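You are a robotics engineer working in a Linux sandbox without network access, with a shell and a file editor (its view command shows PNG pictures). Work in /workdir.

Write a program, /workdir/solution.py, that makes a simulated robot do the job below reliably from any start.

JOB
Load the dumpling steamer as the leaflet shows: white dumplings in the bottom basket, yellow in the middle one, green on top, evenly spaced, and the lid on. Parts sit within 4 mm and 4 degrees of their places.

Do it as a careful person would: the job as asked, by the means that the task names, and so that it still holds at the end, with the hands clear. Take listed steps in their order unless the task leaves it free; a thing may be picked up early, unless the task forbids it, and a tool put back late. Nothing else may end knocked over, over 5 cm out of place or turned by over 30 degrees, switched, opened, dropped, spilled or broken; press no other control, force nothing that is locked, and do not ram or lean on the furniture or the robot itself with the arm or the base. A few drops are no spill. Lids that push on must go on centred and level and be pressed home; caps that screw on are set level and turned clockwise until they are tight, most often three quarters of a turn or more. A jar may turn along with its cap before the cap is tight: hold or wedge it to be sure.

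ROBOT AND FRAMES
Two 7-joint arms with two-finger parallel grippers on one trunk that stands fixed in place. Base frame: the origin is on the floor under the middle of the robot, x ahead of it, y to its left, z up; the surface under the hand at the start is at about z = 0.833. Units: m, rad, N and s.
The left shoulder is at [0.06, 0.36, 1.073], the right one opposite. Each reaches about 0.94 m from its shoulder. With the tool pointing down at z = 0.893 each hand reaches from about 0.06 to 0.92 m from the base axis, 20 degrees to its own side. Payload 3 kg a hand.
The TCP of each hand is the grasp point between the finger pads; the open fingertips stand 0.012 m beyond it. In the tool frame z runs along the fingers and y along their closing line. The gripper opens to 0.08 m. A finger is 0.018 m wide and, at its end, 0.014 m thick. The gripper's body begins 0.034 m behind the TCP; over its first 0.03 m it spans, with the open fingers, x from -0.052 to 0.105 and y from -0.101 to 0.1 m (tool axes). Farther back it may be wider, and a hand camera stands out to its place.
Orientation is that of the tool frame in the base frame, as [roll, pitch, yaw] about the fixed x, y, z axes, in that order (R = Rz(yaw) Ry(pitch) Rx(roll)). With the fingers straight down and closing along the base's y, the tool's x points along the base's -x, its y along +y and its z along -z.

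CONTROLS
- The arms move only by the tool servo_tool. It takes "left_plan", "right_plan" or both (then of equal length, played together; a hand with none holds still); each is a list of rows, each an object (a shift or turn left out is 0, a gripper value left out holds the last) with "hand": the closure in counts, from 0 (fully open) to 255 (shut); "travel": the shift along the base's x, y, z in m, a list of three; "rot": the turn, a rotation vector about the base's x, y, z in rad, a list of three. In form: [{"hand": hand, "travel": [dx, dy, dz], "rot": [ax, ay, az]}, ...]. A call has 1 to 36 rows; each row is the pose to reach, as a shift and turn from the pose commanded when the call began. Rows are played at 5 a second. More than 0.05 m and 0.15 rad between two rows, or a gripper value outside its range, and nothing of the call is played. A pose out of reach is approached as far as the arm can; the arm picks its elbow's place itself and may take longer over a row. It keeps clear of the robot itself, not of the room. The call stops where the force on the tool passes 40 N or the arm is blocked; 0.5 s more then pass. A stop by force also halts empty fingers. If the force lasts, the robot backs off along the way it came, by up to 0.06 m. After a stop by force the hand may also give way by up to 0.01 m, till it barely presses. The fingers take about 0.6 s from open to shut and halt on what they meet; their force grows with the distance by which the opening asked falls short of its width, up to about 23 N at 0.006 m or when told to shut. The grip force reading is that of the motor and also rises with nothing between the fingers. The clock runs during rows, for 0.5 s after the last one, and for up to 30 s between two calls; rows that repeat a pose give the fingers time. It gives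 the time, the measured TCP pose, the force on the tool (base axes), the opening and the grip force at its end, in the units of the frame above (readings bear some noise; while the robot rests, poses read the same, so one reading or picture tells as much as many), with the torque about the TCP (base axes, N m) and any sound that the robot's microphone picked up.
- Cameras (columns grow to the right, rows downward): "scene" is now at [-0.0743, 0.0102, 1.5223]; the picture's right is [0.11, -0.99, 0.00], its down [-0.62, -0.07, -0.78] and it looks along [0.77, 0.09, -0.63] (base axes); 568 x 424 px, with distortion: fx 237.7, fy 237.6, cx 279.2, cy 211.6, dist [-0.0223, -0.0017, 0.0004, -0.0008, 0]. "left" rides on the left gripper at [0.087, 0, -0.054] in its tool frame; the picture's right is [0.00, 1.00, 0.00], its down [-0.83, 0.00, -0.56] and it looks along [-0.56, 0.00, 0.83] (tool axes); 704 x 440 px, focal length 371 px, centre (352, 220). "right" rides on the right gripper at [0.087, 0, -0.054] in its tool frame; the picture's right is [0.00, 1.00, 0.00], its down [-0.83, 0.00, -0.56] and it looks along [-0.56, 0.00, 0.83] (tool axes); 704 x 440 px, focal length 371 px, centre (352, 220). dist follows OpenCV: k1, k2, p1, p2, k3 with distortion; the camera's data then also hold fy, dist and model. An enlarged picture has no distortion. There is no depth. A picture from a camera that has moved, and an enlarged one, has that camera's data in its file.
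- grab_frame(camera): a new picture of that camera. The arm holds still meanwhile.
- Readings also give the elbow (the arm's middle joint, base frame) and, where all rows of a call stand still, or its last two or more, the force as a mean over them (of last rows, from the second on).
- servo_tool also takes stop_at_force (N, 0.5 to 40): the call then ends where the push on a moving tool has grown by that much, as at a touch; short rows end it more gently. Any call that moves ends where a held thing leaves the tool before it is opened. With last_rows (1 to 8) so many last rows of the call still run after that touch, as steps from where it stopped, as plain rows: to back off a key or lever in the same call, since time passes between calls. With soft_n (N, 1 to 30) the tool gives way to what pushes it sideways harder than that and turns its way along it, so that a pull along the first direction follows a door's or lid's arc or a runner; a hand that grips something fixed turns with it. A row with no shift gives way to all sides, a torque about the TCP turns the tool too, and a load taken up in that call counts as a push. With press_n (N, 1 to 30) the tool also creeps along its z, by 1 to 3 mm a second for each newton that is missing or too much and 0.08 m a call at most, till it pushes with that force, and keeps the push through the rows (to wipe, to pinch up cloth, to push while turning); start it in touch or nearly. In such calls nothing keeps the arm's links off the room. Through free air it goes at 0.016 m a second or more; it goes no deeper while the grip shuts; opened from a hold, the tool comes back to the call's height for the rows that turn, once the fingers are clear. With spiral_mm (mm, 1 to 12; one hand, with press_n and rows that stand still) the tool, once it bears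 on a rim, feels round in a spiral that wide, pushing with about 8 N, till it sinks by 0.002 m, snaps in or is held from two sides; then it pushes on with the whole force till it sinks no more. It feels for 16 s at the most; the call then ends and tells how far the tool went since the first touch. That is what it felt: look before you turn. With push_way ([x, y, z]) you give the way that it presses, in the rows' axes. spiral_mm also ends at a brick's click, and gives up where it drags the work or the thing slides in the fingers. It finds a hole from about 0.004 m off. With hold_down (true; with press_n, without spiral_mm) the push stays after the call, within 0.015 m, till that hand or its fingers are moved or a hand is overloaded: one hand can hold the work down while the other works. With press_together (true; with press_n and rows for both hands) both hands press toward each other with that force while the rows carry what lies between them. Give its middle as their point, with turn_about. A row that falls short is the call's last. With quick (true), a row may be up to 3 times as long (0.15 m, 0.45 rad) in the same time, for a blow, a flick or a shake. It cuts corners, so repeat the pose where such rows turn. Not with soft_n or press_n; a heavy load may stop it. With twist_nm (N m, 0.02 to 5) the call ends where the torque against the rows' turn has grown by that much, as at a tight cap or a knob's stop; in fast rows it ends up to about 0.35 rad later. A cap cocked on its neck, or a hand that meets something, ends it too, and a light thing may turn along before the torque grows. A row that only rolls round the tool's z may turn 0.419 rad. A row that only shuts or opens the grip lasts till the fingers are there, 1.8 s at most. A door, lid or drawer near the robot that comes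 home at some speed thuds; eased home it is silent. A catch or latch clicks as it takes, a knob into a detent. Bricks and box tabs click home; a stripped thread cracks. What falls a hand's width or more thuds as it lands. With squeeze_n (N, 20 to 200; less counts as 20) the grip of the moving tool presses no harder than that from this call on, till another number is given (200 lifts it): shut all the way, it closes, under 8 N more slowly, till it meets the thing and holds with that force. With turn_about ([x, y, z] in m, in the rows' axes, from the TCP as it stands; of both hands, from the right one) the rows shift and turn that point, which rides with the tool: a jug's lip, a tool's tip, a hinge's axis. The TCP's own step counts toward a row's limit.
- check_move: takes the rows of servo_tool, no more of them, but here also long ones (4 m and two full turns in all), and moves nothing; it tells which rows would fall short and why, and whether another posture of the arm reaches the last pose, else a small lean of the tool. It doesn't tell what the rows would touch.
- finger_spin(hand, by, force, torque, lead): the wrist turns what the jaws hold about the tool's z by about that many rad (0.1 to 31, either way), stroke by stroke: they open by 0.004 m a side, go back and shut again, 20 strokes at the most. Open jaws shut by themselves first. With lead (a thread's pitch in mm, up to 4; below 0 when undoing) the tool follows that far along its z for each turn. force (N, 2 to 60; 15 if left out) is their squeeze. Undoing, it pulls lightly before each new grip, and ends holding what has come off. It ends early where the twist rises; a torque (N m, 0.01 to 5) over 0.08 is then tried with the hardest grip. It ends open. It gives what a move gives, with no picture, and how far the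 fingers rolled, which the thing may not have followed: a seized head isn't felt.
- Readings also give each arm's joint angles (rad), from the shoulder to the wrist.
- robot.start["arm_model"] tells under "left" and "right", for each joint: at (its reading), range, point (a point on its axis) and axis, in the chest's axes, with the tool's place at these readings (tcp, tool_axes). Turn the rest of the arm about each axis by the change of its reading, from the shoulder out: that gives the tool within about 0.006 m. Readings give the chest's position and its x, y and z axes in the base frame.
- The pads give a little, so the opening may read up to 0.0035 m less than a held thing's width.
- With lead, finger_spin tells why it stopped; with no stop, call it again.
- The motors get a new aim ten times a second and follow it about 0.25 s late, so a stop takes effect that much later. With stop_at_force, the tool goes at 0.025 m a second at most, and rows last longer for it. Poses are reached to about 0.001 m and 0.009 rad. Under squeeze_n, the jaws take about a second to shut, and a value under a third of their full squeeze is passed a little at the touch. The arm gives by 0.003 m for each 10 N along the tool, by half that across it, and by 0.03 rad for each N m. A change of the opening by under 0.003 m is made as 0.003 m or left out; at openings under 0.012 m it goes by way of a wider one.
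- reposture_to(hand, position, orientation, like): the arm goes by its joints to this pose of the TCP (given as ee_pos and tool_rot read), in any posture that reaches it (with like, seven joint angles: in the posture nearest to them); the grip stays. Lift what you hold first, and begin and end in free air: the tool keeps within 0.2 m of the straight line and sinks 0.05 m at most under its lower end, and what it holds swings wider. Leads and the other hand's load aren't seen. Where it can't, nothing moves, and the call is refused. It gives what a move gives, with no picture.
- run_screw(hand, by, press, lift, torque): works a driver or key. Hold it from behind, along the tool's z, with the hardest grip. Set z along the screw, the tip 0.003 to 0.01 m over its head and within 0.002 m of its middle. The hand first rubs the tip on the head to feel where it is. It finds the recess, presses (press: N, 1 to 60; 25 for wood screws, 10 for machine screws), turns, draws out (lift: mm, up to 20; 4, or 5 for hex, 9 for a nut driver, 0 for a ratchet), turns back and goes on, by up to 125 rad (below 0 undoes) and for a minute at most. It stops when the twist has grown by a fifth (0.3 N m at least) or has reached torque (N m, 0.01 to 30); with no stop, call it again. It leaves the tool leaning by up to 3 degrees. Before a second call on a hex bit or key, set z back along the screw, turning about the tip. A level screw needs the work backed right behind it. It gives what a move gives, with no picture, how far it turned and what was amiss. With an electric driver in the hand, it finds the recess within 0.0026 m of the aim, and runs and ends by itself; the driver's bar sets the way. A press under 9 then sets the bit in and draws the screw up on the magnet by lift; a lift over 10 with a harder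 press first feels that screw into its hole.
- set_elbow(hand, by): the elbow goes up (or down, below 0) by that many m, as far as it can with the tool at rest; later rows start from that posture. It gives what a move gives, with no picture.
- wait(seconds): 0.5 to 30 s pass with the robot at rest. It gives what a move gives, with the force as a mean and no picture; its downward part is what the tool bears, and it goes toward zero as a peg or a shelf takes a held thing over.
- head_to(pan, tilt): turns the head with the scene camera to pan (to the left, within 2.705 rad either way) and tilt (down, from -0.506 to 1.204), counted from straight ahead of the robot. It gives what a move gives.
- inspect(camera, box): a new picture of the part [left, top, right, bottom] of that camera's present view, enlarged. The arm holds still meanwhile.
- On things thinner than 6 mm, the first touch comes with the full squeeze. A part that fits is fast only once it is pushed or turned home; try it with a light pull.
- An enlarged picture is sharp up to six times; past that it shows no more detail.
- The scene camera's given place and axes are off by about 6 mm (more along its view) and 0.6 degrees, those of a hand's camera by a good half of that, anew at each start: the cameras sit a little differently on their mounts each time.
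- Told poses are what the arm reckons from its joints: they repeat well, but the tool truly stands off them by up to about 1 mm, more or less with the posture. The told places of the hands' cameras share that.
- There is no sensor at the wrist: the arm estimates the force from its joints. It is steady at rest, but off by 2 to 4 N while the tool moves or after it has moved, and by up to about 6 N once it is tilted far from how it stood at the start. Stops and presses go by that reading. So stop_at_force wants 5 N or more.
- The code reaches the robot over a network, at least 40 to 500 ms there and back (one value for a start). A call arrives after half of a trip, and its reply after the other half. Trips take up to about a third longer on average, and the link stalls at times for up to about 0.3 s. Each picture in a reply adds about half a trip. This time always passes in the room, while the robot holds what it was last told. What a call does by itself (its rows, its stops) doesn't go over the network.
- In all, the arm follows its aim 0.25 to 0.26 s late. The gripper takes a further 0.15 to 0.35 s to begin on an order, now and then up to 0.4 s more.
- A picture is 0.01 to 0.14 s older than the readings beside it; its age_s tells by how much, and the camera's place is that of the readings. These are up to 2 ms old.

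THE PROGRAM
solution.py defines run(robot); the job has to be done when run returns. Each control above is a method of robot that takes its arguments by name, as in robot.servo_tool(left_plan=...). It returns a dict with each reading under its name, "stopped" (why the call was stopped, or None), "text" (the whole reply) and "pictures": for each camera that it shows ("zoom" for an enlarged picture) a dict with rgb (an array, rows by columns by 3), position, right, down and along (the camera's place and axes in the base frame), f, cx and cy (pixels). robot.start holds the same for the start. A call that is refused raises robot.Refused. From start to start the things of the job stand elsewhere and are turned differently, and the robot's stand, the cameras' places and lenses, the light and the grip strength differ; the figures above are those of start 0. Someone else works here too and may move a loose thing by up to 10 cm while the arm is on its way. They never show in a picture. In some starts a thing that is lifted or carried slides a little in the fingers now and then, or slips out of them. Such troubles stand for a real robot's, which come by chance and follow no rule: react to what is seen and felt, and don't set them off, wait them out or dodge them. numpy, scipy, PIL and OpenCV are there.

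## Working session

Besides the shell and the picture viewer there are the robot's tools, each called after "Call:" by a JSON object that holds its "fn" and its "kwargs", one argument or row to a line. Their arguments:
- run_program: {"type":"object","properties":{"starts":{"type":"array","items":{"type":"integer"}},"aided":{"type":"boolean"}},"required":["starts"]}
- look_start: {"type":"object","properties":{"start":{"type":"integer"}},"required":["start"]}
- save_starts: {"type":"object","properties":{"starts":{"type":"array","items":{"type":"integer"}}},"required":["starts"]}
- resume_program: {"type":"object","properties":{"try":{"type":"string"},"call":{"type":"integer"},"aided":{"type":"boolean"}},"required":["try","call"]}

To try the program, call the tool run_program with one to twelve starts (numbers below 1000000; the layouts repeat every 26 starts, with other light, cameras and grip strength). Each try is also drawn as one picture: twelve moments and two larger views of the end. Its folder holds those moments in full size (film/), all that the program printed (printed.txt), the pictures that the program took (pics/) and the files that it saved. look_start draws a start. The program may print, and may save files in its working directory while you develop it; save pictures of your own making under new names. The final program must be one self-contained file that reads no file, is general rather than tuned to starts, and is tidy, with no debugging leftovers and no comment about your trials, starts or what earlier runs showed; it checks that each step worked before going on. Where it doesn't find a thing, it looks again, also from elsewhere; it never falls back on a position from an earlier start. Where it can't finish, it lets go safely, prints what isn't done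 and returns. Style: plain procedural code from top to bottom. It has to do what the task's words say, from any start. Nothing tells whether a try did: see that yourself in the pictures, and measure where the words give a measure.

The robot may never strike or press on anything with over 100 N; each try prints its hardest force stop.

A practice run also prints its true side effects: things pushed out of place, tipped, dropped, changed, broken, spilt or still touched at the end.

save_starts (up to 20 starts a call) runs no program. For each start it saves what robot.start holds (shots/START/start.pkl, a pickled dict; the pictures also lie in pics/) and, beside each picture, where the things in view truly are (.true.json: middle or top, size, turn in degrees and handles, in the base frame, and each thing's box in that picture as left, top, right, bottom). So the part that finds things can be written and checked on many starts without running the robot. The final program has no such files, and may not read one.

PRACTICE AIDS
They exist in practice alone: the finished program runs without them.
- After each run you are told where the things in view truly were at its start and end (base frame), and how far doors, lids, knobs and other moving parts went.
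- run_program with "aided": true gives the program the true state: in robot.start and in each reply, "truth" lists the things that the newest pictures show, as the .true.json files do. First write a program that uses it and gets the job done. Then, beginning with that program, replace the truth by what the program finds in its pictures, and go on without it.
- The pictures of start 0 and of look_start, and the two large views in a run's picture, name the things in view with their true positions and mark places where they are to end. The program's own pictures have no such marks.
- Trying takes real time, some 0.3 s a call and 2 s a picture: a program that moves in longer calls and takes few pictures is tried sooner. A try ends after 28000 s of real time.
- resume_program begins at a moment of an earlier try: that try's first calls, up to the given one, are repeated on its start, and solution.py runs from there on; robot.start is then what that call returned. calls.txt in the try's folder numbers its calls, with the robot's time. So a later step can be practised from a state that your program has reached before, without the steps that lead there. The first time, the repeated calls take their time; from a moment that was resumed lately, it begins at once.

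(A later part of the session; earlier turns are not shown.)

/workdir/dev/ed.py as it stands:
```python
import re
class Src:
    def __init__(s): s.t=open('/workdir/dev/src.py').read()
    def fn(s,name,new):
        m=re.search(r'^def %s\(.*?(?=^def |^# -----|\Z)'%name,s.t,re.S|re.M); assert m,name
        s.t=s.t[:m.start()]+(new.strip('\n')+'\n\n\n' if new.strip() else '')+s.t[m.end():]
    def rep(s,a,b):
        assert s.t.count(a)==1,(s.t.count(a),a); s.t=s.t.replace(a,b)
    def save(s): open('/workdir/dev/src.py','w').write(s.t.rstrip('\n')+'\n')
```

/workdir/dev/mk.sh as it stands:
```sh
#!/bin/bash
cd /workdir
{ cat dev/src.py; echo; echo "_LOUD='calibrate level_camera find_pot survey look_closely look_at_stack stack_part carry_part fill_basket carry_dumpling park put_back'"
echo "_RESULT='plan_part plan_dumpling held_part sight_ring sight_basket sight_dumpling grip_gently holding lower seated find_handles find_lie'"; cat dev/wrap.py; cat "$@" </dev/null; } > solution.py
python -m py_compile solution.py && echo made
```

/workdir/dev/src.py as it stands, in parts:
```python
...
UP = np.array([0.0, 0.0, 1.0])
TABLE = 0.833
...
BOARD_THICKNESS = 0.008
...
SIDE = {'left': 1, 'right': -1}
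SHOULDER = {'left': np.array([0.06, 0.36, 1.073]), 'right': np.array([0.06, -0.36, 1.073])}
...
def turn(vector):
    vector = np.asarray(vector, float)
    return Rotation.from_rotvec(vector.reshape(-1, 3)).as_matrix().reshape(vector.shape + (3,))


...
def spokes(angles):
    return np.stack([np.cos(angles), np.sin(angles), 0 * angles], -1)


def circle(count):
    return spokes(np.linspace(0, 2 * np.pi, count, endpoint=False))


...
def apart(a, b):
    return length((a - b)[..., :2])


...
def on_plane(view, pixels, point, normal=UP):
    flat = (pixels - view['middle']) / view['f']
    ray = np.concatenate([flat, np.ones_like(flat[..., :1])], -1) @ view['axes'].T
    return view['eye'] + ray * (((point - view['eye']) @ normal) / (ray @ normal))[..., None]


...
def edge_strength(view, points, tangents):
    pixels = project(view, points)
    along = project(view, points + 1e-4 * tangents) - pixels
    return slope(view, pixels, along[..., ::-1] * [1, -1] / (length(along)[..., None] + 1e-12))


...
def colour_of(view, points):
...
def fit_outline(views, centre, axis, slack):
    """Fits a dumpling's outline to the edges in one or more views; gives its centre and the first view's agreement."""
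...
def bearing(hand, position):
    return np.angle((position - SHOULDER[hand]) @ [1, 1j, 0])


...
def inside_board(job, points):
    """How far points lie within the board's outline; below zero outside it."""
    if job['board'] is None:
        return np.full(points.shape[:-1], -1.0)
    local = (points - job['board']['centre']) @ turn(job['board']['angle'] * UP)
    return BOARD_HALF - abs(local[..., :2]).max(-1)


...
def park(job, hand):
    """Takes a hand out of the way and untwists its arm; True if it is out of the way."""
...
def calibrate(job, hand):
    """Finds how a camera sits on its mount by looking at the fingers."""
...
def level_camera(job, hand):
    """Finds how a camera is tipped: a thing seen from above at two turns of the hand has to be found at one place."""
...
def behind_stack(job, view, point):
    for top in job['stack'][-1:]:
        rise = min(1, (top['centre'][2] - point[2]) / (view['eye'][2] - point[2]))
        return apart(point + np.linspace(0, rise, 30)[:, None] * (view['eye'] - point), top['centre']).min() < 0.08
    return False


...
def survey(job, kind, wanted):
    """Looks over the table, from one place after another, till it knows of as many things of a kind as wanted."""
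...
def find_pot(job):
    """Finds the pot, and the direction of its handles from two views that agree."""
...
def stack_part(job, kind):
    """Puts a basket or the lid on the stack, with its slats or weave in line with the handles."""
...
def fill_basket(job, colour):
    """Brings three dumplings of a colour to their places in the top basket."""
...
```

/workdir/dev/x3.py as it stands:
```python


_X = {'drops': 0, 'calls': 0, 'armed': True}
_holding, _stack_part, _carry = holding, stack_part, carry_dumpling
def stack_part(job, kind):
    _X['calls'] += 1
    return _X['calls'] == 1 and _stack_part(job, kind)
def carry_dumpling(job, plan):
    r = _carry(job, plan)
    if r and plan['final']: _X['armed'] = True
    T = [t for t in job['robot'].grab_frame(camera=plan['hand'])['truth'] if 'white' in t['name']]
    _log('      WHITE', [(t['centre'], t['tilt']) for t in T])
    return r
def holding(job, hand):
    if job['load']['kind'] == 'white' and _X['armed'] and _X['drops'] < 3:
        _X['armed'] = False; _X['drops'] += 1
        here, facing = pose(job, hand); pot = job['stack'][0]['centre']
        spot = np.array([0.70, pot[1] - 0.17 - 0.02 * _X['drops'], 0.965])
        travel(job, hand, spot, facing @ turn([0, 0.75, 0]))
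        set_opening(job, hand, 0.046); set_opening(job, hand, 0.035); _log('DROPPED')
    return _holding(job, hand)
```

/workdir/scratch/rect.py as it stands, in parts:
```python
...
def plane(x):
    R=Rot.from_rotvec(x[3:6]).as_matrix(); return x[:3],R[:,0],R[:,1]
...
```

```bash
cd /workdir; cp dev/src.py dev/src_v6.py; python - <<'E'
import sys
sys.path.insert(0,'dev')
from ed import Src
s=Src()
s.rep("""ARM_LENGTH = 0.713
""","""FARTHEST = 1.05
ARM_LENGTH = 0.713
""")
s.rep("""    found = [thing for thing in found if not behind_stack(job, view, thing['centre'])
""","""    found = [thing for thing in found if not behind_stack(job, view, thing['centre'])
             and any(apart(thing['centre'], shoulder) < FARTHEST for shoulder in SHOULDER.values())
""")
s.rep("plan = survey(job, kind, 1) and plan_part","plan = survey(job, kind, 1 + (failures > 2)) and plan_part")
s.rep("survey(job, colour, len(targets))","survey(job, colour, len(targets) + (failures > 2))")
s.save()
E
dev/mk.sh dev/x3.py
```

```text
made
```

Call:
{"fn": "run_program", "kwargs": {
  "starts": [2,4,141,133],
  "aided": true
}}

```text
start 2: the program ran to its end; ended at 1052 s after 422 calls; force stops 0; side effects: ds white0 on the floor; ds white1 on the floor; picture: runs/037_start2/film.png
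truly, at the start (base frame, m): bamboo basket middle [0.665, 0.18, 0.861], turned -90.0 degrees; white dumpling middle [0.614, -0.12, 0.855], turned -91.0 degrees; white dumpling middle [0.679, -0.187, 0.855], turned -51.0 degrees; white dumpling middle [0.743, -0.255, 0.855], turned -11.0 degrees; bamboo basket middle [0.84, 0.18, 0.861], turned -55.0 degrees; yellow dumpling middle [0.613, -0.186, 0.855], turned -91.0 degrees; yellow dumpling middle [0.677, -0.253, 0.855], turned -51.0 degrees; yellow dumpling middle [0.746, -0.123, 0.855], turned -11.0 degrees; bamboo basket middle [0.752, 0.333, 0.861], turned -20.0 degrees; green dumpling middle [0.611, -0.252, 0.855], turned -91.0 degrees; green dumpling middle [0.68, -0.121, 0.855], turned -51.0 degrees; green dumpling middle [0.745, -0.189, 0.855], turned -11.0 degrees; bamboo lid middle [0.937, -0.3, 0.854], turned 52.0 degrees; dumpling board middle [0.679, -0.187, 0.837], turned -91.0 degrees
truly, at the end (base frame, m): bamboo basket middle [0.76, 0.014, 0.924], turned 0.0 degrees; white dumpling middle [0.553, -0.055, 0.014], turned -1.0 degrees; white dumpling middle [0.73, -0.003, 0.921], turned 9.0 degrees; bamboo basket middle [0.84, 0.18, 0.861], turned -55.0 degrees; yellow dumpling middle [0.613, -0.186, 0.855], turned -91.0 degrees; yellow dumpling middle [0.677, -0.253, 0.855], turned -51.0 degrees; yellow dumpling middle [0.746, -0.123, 0.855], turned -11.0 degrees; bamboo basket middle [0.752, 0.333, 0.861], turned -20.0 degrees; green dumpling middle [0.611, -0.252, 0.855], turned -91.0 degrees; green dumpling middle [0.68, -0.121, 0.855], turned -51.0 degrees; green dumpling middle [0.745, -0.189, 0.855], turned -11.0 degrees; bamboo lid middle [0.937, -0.3, 0.854], turned 52.0 degrees
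Not done: white, basket, yellow, basket, green, lid
calls 422 time 1052.3 cpu 139

start 4: the program ran to its end; ended at 1085 s after 438 calls; force stops 0; side effects: ds white0 on the floor; picture: runs/037_start4/film.png
truly, at the start (base frame, m): bamboo basket middle [0.665, 0.33, 0.861], turned -90.0 degrees; white dumpling middle [0.596, 0.034, 0.852], turned 170.0 degrees; white dumpling middle [0.701, -0.048, 0.855], turned -50.0 degrees; white dumpling middle [0.767, -0.114, 0.855], turned -10.0 degrees; bamboo basket middle [0.862, 0.335, 0.861], turned -69.0 degrees; yellow dumpling middle [0.624, -0.045, 0.855], turned 22.0 degrees; yellow dumpling middle [0.701, -0.114, 0.855], turned -50.0 degrees; yellow dumpling middle [0.766, 0.018, 0.855], turned -10.0 degrees; bamboo basket middle [0.781, 0.483, 0.861], turned -16.0 degrees; green dumpling middle [0.635, -0.115, 0.855], turned -90.0 degrees; green dumpling middle [0.7, 0.018, 0.855], turned -50.0 degrees; green dumpling middle [0.767, -0.048, 0.855], turned -10.0 degrees; bamboo lid middle [0.884, -0.061, 0.854], turned -89.0 degrees; steamer pot middle [0.76, 0.165, 0.868], turned 0.0 degrees; dumpling board middle [0.701, -0.048, 0.837], turned -90.0 degrees
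truly, at the end (base frame, m): bamboo basket middle [0.759, 0.165, 0.924], turned 0.0 degrees; white dumpling middle [0.73, 0.147, 0.921], turned 11.0 degrees; white dumpling middle [0.289, -0.316, 0.508], turned 28.0 degrees; bamboo basket middle [0.862, 0.335, 0.861], turned -69.0 degrees; yellow dumpling middle [0.625, -0.03, 0.855], turned 7.0 degrees; yellow dumpling middle [0.701, -0.114, 0.855], turned -50.0 degrees; yellow dumpling middle [0.766, 0.018, 0.855], turned -10.0 degrees; bamboo basket middle [0.781, 0.483, 0.861], turned -16.0 degrees; green dumpling middle [0.648, -0.142, 0.855], turned -89.0 degrees; green dumpling middle [0.7, 0.018, 0.855], turned -50.0 degrees; green dumpling middle [0.767, -0.048, 0.855], turned -10.0 degrees; bamboo lid middle [0.884, -0.061, 0.854], turned -89.0 degrees
Not done: white, basket, yellow, basket, green, lid
calls 438 time 1085.0 cpu 140

start 141: the program ran to its end; ended at 488 s after 274 calls; force stops 0; side effects: none; picture: runs/037_start141/film.png
truly, at the start (base frame, m): bamboo basket middle [0.665, 0.13, 0.861], turned -90.0 degrees; white dumpling middle [0.615, -0.193, 0.855], turned -94.0 degrees; white dumpling middle [0.676, -0.263, 0.855], turned -54.0 degrees; white dumpling middle [0.759, -0.377, 0.851], turned 70.0 degrees; bamboo basket middle [0.84, 0.13, 0.861], turned -55.0 degrees; yellow dumpling middle [0.61, -0.258, 0.855], turned -94.0 degrees; yellow dumpling middle [0.671, -0.329, 0.855], turned -54.0 degrees; yellow dumpling middle [0.746, -0.202, 0.855], turned -14.0 degrees; bamboo basket middle [0.789, 0.282, 0.861], turned -15.0 degrees; green dumpling middle [0.605, -0.324, 0.855], turned -94.0 degrees; green dumpling middle [0.681, -0.197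, 0.855], turned -54.0 degrees; green dumpling middle [0.742, -0.268, 0.855], turned -14.0 degrees; bamboo lid middle [0.899, -0.266, 0.854], turned 123.0 degrees; dumpling board middle [0.676, -0.263, 0.837], turned -94.0 degrees
truly, at the end (base frame, m): bamboo basket middle [0.759, -0.035, 0.924], turned 0.0 degrees; white dumpling middle [0.731, -0.053, 0.921], turned -79.0 degrees; white dumpling middle [0.759, -0.001, 0.921], turned -17.0 degrees; white dumpling middle [0.791, -0.051, 0.921], turned 145.0 degrees; bamboo basket middle [0.84, 0.13, 0.861], turned -55.0 degrees; yellow dumpling middle [0.61, -0.258, 0.855], turned -94.0 degrees; yellow dumpling middle [0.67, -0.33, 0.855], turned -55.0 degrees; yellow dumpling middle [0.746, -0.202, 0.855], turned -14.0 degrees; bamboo basket middle [0.789, 0.282, 0.861], turned -15.0 degrees; green dumpling middle [0.605, -0.324, 0.855], turned -94.0 degrees; green dumpling middle [0.67, -0.175, 0.855], turned -54.0 degrees; green dumpling middle [0.742, -0.268, 0.855], turned -14.0 degrees; bamboo lid middle [0.899, -0.266, 0.854], turned 123.0 degrees
Not done: basket, yellow, basket, green, lid
calls 274 time 488.3 cpu 39

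start 133: the program ran to its end; ended at 1470 s after 608 calls; force stops 0; side effects: ds white1 on the floor; picture: runs/037_start133/film.png
truly, at the start (base frame, m): bamboo basket middle [0.665, 0.33, 0.861], turned -90.0 degrees; white dumpling middle [0.628, 0.012, 0.855], turned -96.0 degrees; white dumpling middle [0.686, -0.061, 0.855], turned -56.0 degrees; white dumpling middle [0.78, -0.191, 0.847], turned 165.0 degrees; bamboo basket middle [0.84, 0.33, 0.861], turned -55.0 degrees; yellow dumpling middle [0.621, -0.054, 0.855], turned -96.0 degrees; yellow dumpling middle [0.679, -0.127, 0.855], turned -56.0 degrees; yellow dumpling middle [0.759, -0.003, 0.855], turned -16.0 degrees; bamboo basket middle [0.758, 0.484, 0.861], turned -21.0 degrees; green dumpling middle [0.613, -0.119, 0.855], turned -96.0 degrees; green dumpling middle [0.694, 0.005, 0.855], turned -56.0 degrees; green dumpling middle [0.752, -0.068, 0.855], turned -16.0 degrees; bamboo lid middle [0.949, -0.156, 0.854], turned -62.0 degrees; dumpling board middle [0.686, -0.061, 0.837], turned -96.0 degrees; steamer pot middle [0.76, 0.165, 0.868], turned 0.0 degrees
truly, at the end (base frame, m): bamboo basket middle [0.76, 0.164, 0.924], turned -1.0 degrees; white dumpling middle [0.789, 0.148, 0.921], turned -142.0 degrees; white dumpling middle [0.73, 0.147, 0.921], turned 41.0 degrees; bamboo basket middle [0.84, 0.33, 0.861], turned -55.0 degrees; yellow dumpling middle [0.614, -0.051, 0.855], turned -96.0 degrees; yellow dumpling middle [0.678, -0.131, 0.855], turned -55.0 degrees; yellow dumpling middle [0.759, -0.003, 0.855], turned -16.0 degrees; bamboo basket middle [0.758, 0.484, 0.861], turned -21.0 degrees; green dumpling middle [0.613, -0.119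, 0.855], turned -96.0 degrees; green dumpling middle [0.694, 0.005, 0.855], turned -56.0 degrees; green dumpling middle [0.752, -0.068, 0.855], turned -16.0 degrees; bamboo lid middle [0.949, -0.156, 0.854], turned -62.0 degrees
Not done: white, basket, yellow, basket, green, lid
calls 608 time 1470.3 cpu 215
```

```bash
cd /workdir; export OMP_NUM_THREADS=1 OPENBLAS_NUM_THREADS=1; for s in 2 4 133 141; do echo "== $s"; grep "DROPPED\|WHITE\|find_lie\|> carry_dumpling" runs/037_start$s/log.txt | cut -c1-250 | sed 's/PLAN//; s/depth.*target/ to/'; done
```

```text
== 2
 71  149.2   > carry_dumpling   left <white [ 0.6132 -0.12    0.8502] lean 0.0 sup 0.97> [err [-0.8 -0.   0.2] yaw -91.0 tilt 0] pick -40/-8 put -90/-8  to [0.7586 0.0487 0.916 ] final True
 84  169.2       DROPPED
 91  176.6         WHITE [([0.553, -0.055, 0.014], 138), ([0.679, -0.187, 0.855], 0), ([0.743, -0.255, 0.855], 0)]
123  262.0   > carry_dumpling   right <white [ 0.7431 -0.2557  0.8511] lean 0.0 sup 0.92> [err [ 0.1 -0.7  1.1] yaw -11.0 tilt 0] pick 10/-4 put 30/-4  to [ 0.7291 -0.0026  0.916 ] final True
142  291.1         WHITE [([0.553, -0.055, 0.014], 138), ([0.679, -0.187, 0.855], 0), ([0.73, -0.003, 0.921], 0)]
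173  376.6   > carry_dumpling   left <white [ 0.6778 -0.1875  0.85  ] lean 0.0 sup 0.97> [err [-1.2 -0.5 -0. ] yaw -51.0 tilt 0] pick -40/11 put -25/11  to [ 0.7887 -0.0019  0.916 ] final True
186  398.7     DROPPED
193  406.2         WHITE [([0.553, -0.055, 0.014], 138), ([0.262, 0.243, 0.014], 0), ([0.73, -0.003, 0.921], 0)]
== 4
 86  188.3   > carry_dumpling   left <white [ 0.6648 -0.0238  0.8505] lean 0.0 sup 0.88> [err [-0.2 -0.8  0.5] yaw -50.0 tilt 0] pick -0/-4 put 30/-4  to [0.7302 0.1467 0.916 ] final True
 99  212.6     DROPPED
106  220.3         WHITE [([0.309, 0.177, 0.014], 0), ([0.679, -0.048, 0.855], 0), ([0.767, -0.114, 0.855], 0)]
137  305.8   > carry_dumpling   left <white [ 0.6792 -0.0488  0.8505] lean 0.0 sup 0.97> [err [ 0.2 -0.8  0.5] yaw -53.0 tilt 0] pick -35/-4 put 30/-4  to [0.7302 0.1466 0.916 ] final True
156  336.5         WHITE [([0.309, 0.177, 0.014], 0), ([0.73, 0.147, 0.921], 0), ([0.767, -0.114, 0.855], 0)]
188  422.3   > carry_dumpling   right <white [ 0.7667 -0.1143  0.8501] lean 0.0 sup 0.97> [err [-0.3 -0.3  0.1] yaw -10.0 tilt 0] pick 25/0 put 35/0  to [0.6399 0.0139 0.85  ] final False
201  445.8     DROPPED
208  453.9         WHITE [([0.309, 0.177, 0.014], 0), ([0.73, 0.147, 0.921], 0), ([0.289, -0.316, 0.508], 91)]
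== 133
 71  138.1   > carry_dumpling   left <white [ 0.6859 -0.061   0.85  ] lean 0.0 sup 0.97> [err [-0.1 -0.   0. ] yaw -56.0 tilt 0] pick -35/4 put -30/4  to [0.7885 0.1469 0.916 ] final True
 84  159.3     DROPPED
 91  166.6         WHITE [([0.639, 0.0, 0.855], 0), ([0.358, 0.209, 0.014], 141), ([0.78, -0.191, 0.847], 0)]
122  252.4   > carry_dumpling   left <white [ 0.639  -0.0005  0.8502] lean 0.0 sup 0.92> [err [ 0.  -0.5  0.2] yaw -92.0 tilt 0] pick 20/4 put -30/4  to [0.7885 0.1469 0.916 ] final True
141  281.8         WHITE [([0.789, 0.148, 0.921], 0), ([0.358, 0.209, 0.014], 141), ([0.78, -0.191, 0.847], 0)]
173  368.9   > carry_dumpling   right <white [ 0.7798 -0.1914  0.8422] lean 0.0 sup 0.95> [err [-0.2 -0.4  0.2] yaw 165.0 tilt 0] pick -10/0 put 35/0  to [0.6292 0.0143 0.85  ] final False
186  393.1     DROPPED
193  400.6         WHITE [([0.789, 0.148, 0.921], 0), ([0.358, 0.209, 0.014], 141), ([0.703, -0.103, 0.855], 137)]
230  494.8     < find_lie (0.9025, [ 0.7056 -0.1037  0.859 ], [-0.6209  0.1664 -0.766 ]) cpu 3.0
230  494.8   > carry_dumpling   right <white [ 0.7056 -0.1037  0.859 ] lean 140.0 sup 0.90> [err [ 2.6 -0.7  9. ] yaw -53.0 tilt 137] pick -10/35 put 140/-56  to [0.6294 0.0146 0.86  ] final False
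242  521.3         WHITE [([0.789, 0.148, 0.921], 0), ([0.358, 0.209, 0.014], 141), ([0.703, -0.103, 0.855], 137)]
279  621.4     < find_lie (0.9020, [ 0.7046 -0.1042  0.859 ], [-0.6209  0.1664 -0.766 ]) cpu 2.7
279  621.4   > carry_dumpling   right <white [ 0.7046 -0.1042  0.859 ] lean 140.0 sup 0.90> [err [ 1.6 -1.2  9. ] yaw -53.0 tilt 137] pick 5/21 put 140/-56  to [0.6298 0.0146 0.86  ] final False
300  663.1         WHITE [([0.789, 0.148, 0.921], 0), ([0.358, 0.209, 0.014], 141), ([0.615, 0.029, 0.855], 0)]
331  744.4   > carry_dumpling   left <white [0.6152 0.0281 0.8504] lean 0.0 sup 0.93> [err [ 0.2 -0.9  0.4] yaw -19.0 tilt 0] pick -30/-8 put 30/-8  to [0.7303 0.1473 0.916 ] final True
351  770.7         WHITE [([0.789, 0.148, 0.921], 0), ([0.358, 0.209, 0.014], 141), ([0.73, 0.147, 0.921], 0)]
== 141
 91  179.2   > carry_dumpling   right <white [ 0.7592 -0.3746  0.8456] lean 21.9 sup 0.86> [err [ 0.2  2.4 -0.4] yaw 70.0 tilt 22] pick 85/26 put 90/4  to [ 0.7592 -0.0012  0.916 ] final True
104  200.9     DROPPED
113  212.5         WHITE [([0.615, -0.193, 0.855], 0), ([0.66, -0.28, 0.855], 0), ([0.703, -0.332, 0.859], 89)]
123  235.7   > carry_dumpling   right <white [ 0.6146 -0.1928  0.8499] lean 0.0 sup 0.87> [err [-0.4  0.2 -0.1] yaw -94.0 tilt 0] pick 15/-8 put 30/-8  to [ 0.7304 -0.0522  0.916 ] final True
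142  262.9         WHITE [([0.731, -0.053, 0.921], 0), ([0.66, -0.28, 0.855], 0), ([0.703, -0.332, 0.859], 89)]
148  274.8   > carry_dumpling   right <white [ 0.6602 -0.2798  0.8495] lean 0.0 sup 0.97> [err [ 0.2  0.2 -0.5] yaw -52.0 tilt 0] pick -30/4 put 90/4  to [ 0.7592 -0.0011  0.916 ] final True
161  294.1     DROPPED
170  304.8         WHITE [([0.731, -0.053, 0.921], 0), ([0.676, -0.226, 0.855], 0), ([0.703, -0.332, 0.859], 88)]
184  332.4   > carry_dumpling   right <white [ 0.6755 -0.226   0.8499] lean 0.0 sup 0.87> [err [-0.5 -0.  -0.1] yaw -62.0 tilt 0] pick 45/4 put 90/4  to [ 0.7597 -0.0012  0.916 ] final True
203  358.9         WHITE [([0.731, -0.053, 0.921], 0), ([0.759, -0.001, 0.921], 0), ([0.703, -0.332, 0.859], 88)]
215  380.7     < find_lie (0.7990, [ 0.6974 -0.3323  0.859 ], [ 0.9901 -0.1303  0.0523]) cpu 2.9
215  380.7   > carry_dumpling   right <white [ 0.6974 -0.3323  0.859 ] lean 87.0 sup 0.80> [err [-5.6 -0.3  5. ] yaw -96.0 tilt 88] pick 170/21 put 120/-49  to [0.61   0.1145 0.852 ] final False
228  404.4     DROPPED
235  412.1         WHITE [([0.731, -0.053, 0.921], 0), ([0.759, -0.001, 0.921], 0), ([0.685, -0.267, 0.855], 0)]
250  446.4     < find_lie (0.8666, [ 0.6849 -0.2675  0.85  ], [0. 0. 1.]) cpu 3.0
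250  446.4   > carry_dumpling   right <white [ 0.6849 -0.2675  0.85  ] lean 0.0 sup 0.87> [err [-0.1 -0.5  0. ] yaw -169.0 tilt 0] pick 15/8 put -30/8  to [ 0.7892 -0.0519  0.916 ] final True
269  477.9         WHITE [([0.731, -0.053, 0.921], 0), ([0.759, -0.001, 0.921], 0), ([0.791, -0.051, 0.921], 0)]
```

```bash
cd /workdir; python - <<'E'
import sys
sys.path.insert(0,'dev')
from ed import Src
s=Src()
s.rep("""# The leaflet: the layers from below, and the dumplings' places, counted from the pot's handles.
COLOURS = ('white', 'yellow', 'green')
""","""# The leaflet: its steps, and the dumplings' places, counted from the pot's handles.
STEPS = (('bottom basket', 'basket'), ('white dumplings', 'white'), ('middle basket', 'basket'),
         ('yellow dumplings', 'yellow'), ('top basket', 'basket'), ('green dumplings', 'green'), ('lid', 'lid'))
COLOURS = ('white', 'yellow', 'green')
""")
s.rep("""LOWER_EDGE = [(0.0722, -0.0487)]
FOOT = 0.007
FLOOR = 0.045
KNOB = 0.012
HOVER = 0.002
GRAIN_FOLD = {'basket': 2, 'lid': 4}
""","""LOWER_EDGE = [(0.0722, -0.0487)]
FOOT = 0.007                            # how far a part sinks into the rim below
FLOOR = 0.045                           # a basket's slats, below its rim
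KNOB = 0.012                            # the lid's knob, above its rim
GRAIN_FOLD = {'basket': 2, 'lid': 4}    # how often in a full turn the slats or the weave look the same
""")
s.rep("""WAIST = 0.009
LYING_WAIST = 0.018
LYING_TILTS = np.radians([87, 140, 179])
""","""WAIST = 0.009                           # the height of a standing dumpling's centre
LYING_WAIST = 0.018                     # and of a toppled one's
LYING_TILTS = np.radians([87, 140, 179])
""")
s.rep("""# The robot.
""","""# The robot. Points on the hand are in the tool frame.
""")
s.rep("""FARTHEST = 1.05
ARM_LENGTH = 0.713
HAND_LENGTH = 0.2073
""","""FARTHEST = 1.05                         # what is farther from both shoulders is no part of the job
ARM_LENGTH = 0.713                      # shoulder to wrist, nearly stretched
HAND_LENGTH = 0.2073                    # wrist to TCP
""")
s.rep("""SLIDE = 0.024
OPEN = {'dumpling': 0.046, 'release': 0.041, 'touch': 0.0376, 'basket': 0.030, 'lid': 0.042}

# The grips that the planner chooses from; a depth is how far beyond the TCP the pads meet the waist.
""","""
# The grips that the planner chooses from; a depth is how far beyond the TCP the pads meet the waist.
OPEN = {'dumpling': 0.046, 'release': 0.041, 'touch': 0.0376, 'basket': 0.030, 'lid': 0.042}
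SLIDE = 0.024                           # how far a part can slide down in the fingers and still be held
HOVER = 0.002                           # how far above its seat a part is let go
""")
s.fn('run','''
def get_ready(job):
    """Calibrates the cameras and finds the pot and the loose things; True if the work can begin."""
    if not (calibrate(job, 'left') and calibrate(job, 'right') and find_pot(job)):
        return False
    survey(job, 'basket', 3)
    survey(job, 'lid', 1)
    level_camera(job, 'right')
    level_camera(job, 'left')
    job['front'] = min(thing['centre'][0] - (0.019 if thing['kind'] in COLOURS else 0.072)
                       for thing in job['things'] + job['stack'])
    return True


def run(robot):
    job = {'robot': robot, 'readings': robot.start,
           'cameras': {hand: {'shifts': [], 'mount': np.zeros(6)} for hand in SIDE},
           'busy': set(SIDE),       # the hands that are not parked
           'load': None,            # what the working hand holds
           'things': [],            # the loose things on the table
           'mistakes': [],          # spots where a near look showed nothing
           'board': None,
           'front': None,           # nothing is set down nearer to the table's front edge than this x
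           'stack': [],             # the pot and the parts on it
           'handles': None,         # the direction of the pot's handles
           'inside': []}            # the dumplings in the top basket
    to_do = [name for name, _ in STEPS]
    if get_ready(job):
        for name, kind in STEPS:
            done = fill_basket(job, kind) if kind in COLOURS else stack_part(job, kind)
            if not done:
                break
            to_do.remove(name)
    for hand in list(job['busy']):
        if not park(job, hand):
            to_do.append(f'parking the {hand} hand')
    print('Not done: ' + ', '.join(to_do) if to_do else 'The steamer is loaded.')
''')
s.save()
E
awk 'length>120{print FILENAME": "FNR": "length}' dev/src.py; python -m pyflakes dev/src.py 2>&1 | head; python - <<'E'
import ast,re
t=open('/workdir/dev/src.py').read(); m=ast.parse(t)
for n in m.body:
    names=[n.name] if isinstance(n,ast.FunctionDef) else [x.id for x in n.targets] if isinstance(n,ast.Assign) else []
    for k in names:
        if len(re.findall(r'\b%s\b'%k,t))<2: print('unused',k)
print([n.name for n in m.body if isinstance(n,ast.FunctionDef) and not ast.get_docstring(n)])
E
```

```text
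dev/src.py: 277: 121
dev/src.py: 439: 124
dev/src.py: 486: 126
dev/src.py: 541: 123
dev/src.py: 567: 125
dev/src.py: 593: 123
dev/src.py: 761: 121
dev/src.py: 836: 121
dev/src.py: 963: 121
dev/src.py: 1085: 121
dev/src.py: 1208: 123
python3.13: No module named pyflakes
['turn', 'length', 'wrap', 'spokes', 'circle', 'apart', 'project', 'on_plane', 'sample', 'in_picture', 'level_grid', 'edge_strength', 'peaks', 'colour_of', 'dumpling_body', 'dumpling_colour', 'pose', 'bearing', 'reach_to_spare', 'lift', 'set_opening', 'let_go', 'behind_stack', 'overlaps', 'loose', 'nearest', 'run']
```

```bash
cd /workdir; python - <<'E'
import sys,ast
sys.path.insert(0,'dev')
from ed import Src
s=Src()
s.rep("""    sharpness = [np.sum(gaussian_filter1d(np.bincount(row, weights - weights.sum() / (len(weights) + 1), 600), 2.5) ** 2)
                 for row in rows.T]
""","""    weights = weights - weights.sum() / (len(weights) + 1)
    sharpness = [np.sum(gaussian_filter1d(np.bincount(row, weights, 600), 2.5) ** 2) for row in rows.T]
""")
s.rep("""                dumplings.append({'kind': colour.replace('grey', 'white'), 'centre': waist, 'axis': UP, 'support': support})
""","""                kind = colour.replace('grey', 'white')
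                dumplings.append({'kind': kind, 'centre': waist, 'axis': UP, 'support': support})
""")
s.rep("""    points += [(x, side * (opening / 2 + y), 0.012, 0) for side in (-1, 1) for x in (-0.008, 0.008) for y in (0, 0.005, 0.01)]
""","""    points += [(x, side * (opening / 2 + y), 0.012, 0)
               for side in (-1, 1) for x in (-0.008, 0.008) for y in (0, 0.005, 0.01)]
""")
s.rep("""    above_board = np.maximum(bottoms[:, low] - TABLE - BOARD_THICKNESS + 0.003, -inside_board(job, points[:, low]) - 0.002)
""","""    above_board = np.maximum(bottoms[:, low] - TABLE - BOARD_THICKNESS + 0.003,
                             -inside_board(job, points[:, low]) - 0.002)
""")
s.rep("""    return np.where(free > 0.0008, free.clip(0, room) - room + 0.15 * (spare.clip(0, 0.02) - 0.02) - 0.0001 * twist, -np.inf)
""","""    score = free.clip(0, room) - room + 0.15 * (spare.clip(0, 0.02) - 0.02) - 0.0001 * twist
    return np.where(free > 0.0008, score, -np.inf)
""")
s.rep("""    return (colour_of(view, centre + 0.012 * circle(24) @ view['axes'].T) == load['kind']
            or any(fit_outline([view], centre - sag * UP, facing @ load['axis'], 0.003)[1] > 0.37 for sag in (0.0, 0.006)))
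""","""    if colour_of(view, centre + 0.012 * circle(24) @ view['axes'].T) == load['kind']:
        return True
    return any(fit_outline([view], centre - sag * UP, facing @ load['axis'], 0.003)[1] > 0.37 for sag in (0.0, 0.006))
""")
s.rep("""        rise = min(1, (top['centre'][2] - point[2]) / (view['eye'][2] - point[2]))
        return apart(point + np.linspace(0, rise, 30)[:, None] * (view['eye'] - point), top['centre']).min() < 0.08
""","""        rise = min(1, (top['centre'][2] - point[2]) / (view['eye'][2] - point[2]))
        return apart(point + np.linspace(0, rise, 30)[:, None] * (view['eye'] - point), top['centre']).min() < 0.08
""")
s.rep("""    return apart(thing['centre'], other['centre']) < sum(0.012 if t['kind'] in COLOURS else 0.06 for t in (thing, other))
""","""    radii = [0.012 if one['kind'] in COLOURS else 0.06 for one in (thing, other)]
    return apart(thing['centre'], other['centre']) < sum(radii)
""")
s.rep("Looks at a loose thing from near, after a failure from elsewhere; gives it as it is now, or None if it is gone.","Looks at a loose thing from near, after a failure from elsewhere; gives it as it is now, or None if gone.")
s.rep("The centre and axis of the held part in the tool frame: those of grip, unless it is seen to have slid or swung.","The held part's centre and axis in the tool frame: those of grip, unless it is seen to have slid or swung.")
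s.rep("""    score = room.clip(0, 0.075) - (stretch - 0.72).clip(0) + 0.03 * (inside > 0) - 0.1 * apart(spots, dumpling['centre'])
""","""    score = room.clip(0, 0.075) - (stretch - 0.72).clip(0) + 0.03 * (inside > 0)
    score -= 0.1 * apart(spots, dumpling['centre'])
""")
s.rep("""        play = min(0.0026 + 0.0003 * corrections, 0.004) - apart(job['stack'][-1]['centre'], job['stack'][0]['centre']) / 2
""","""        off_axis = apart(job['stack'][-1]['centre'], job['stack'][0]['centre'])
        play = min(0.0026 + 0.0003 * corrections, 0.004) - off_axis / 2
""")
def doc(head,text): s.rep(head+"\n",head+'\n    """'+text+'"""\n')
doc("def turn(vector):","Rotation matrices from rotation vectors.")
doc("def spokes(angles):","Level unit vectors in these directions.")
doc("def apart(a, b):","The level distance between points.")
doc("def on_plane(view, pixels, point, normal=UP):","Where the rays through some pixels meet a plane.")
doc("def edge_strength(view, points, tangents):","How strong an edge runs through each of some points, along its tangent.")
doc("def colour_of(view, points):","Green, yellow, bamboo, white or grey.")
doc("def bearing(hand, position):","The direction of a position, seen from the shoulder.")
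doc("def behind_stack(job, view, point):","Whether the stack lies in the line of sight to a point.")
s.save()
E
awk 'length>120{print FILENAME": "FNR": "length}' dev/src.py; cp dev/src.py solution.py; cp dev/src.py dev/src_v7.py; python -m py_compile solution.py && wc -l solution.py; grep -n "open(\|import\|print" solution.py
```

```text
1287 solution.py
10:import cv2
11:import numpy as np
12:from scipy.ndimage import gaussian_filter1d, maximum_filter
13:from scipy.optimize import least_squares, linear_sum_assignment
14:from scipy.spatial.transform import Rotation
1287:    print('Not done: ' + ', '.join(to_do) if to_do else 'The steamer is loaded.')
```

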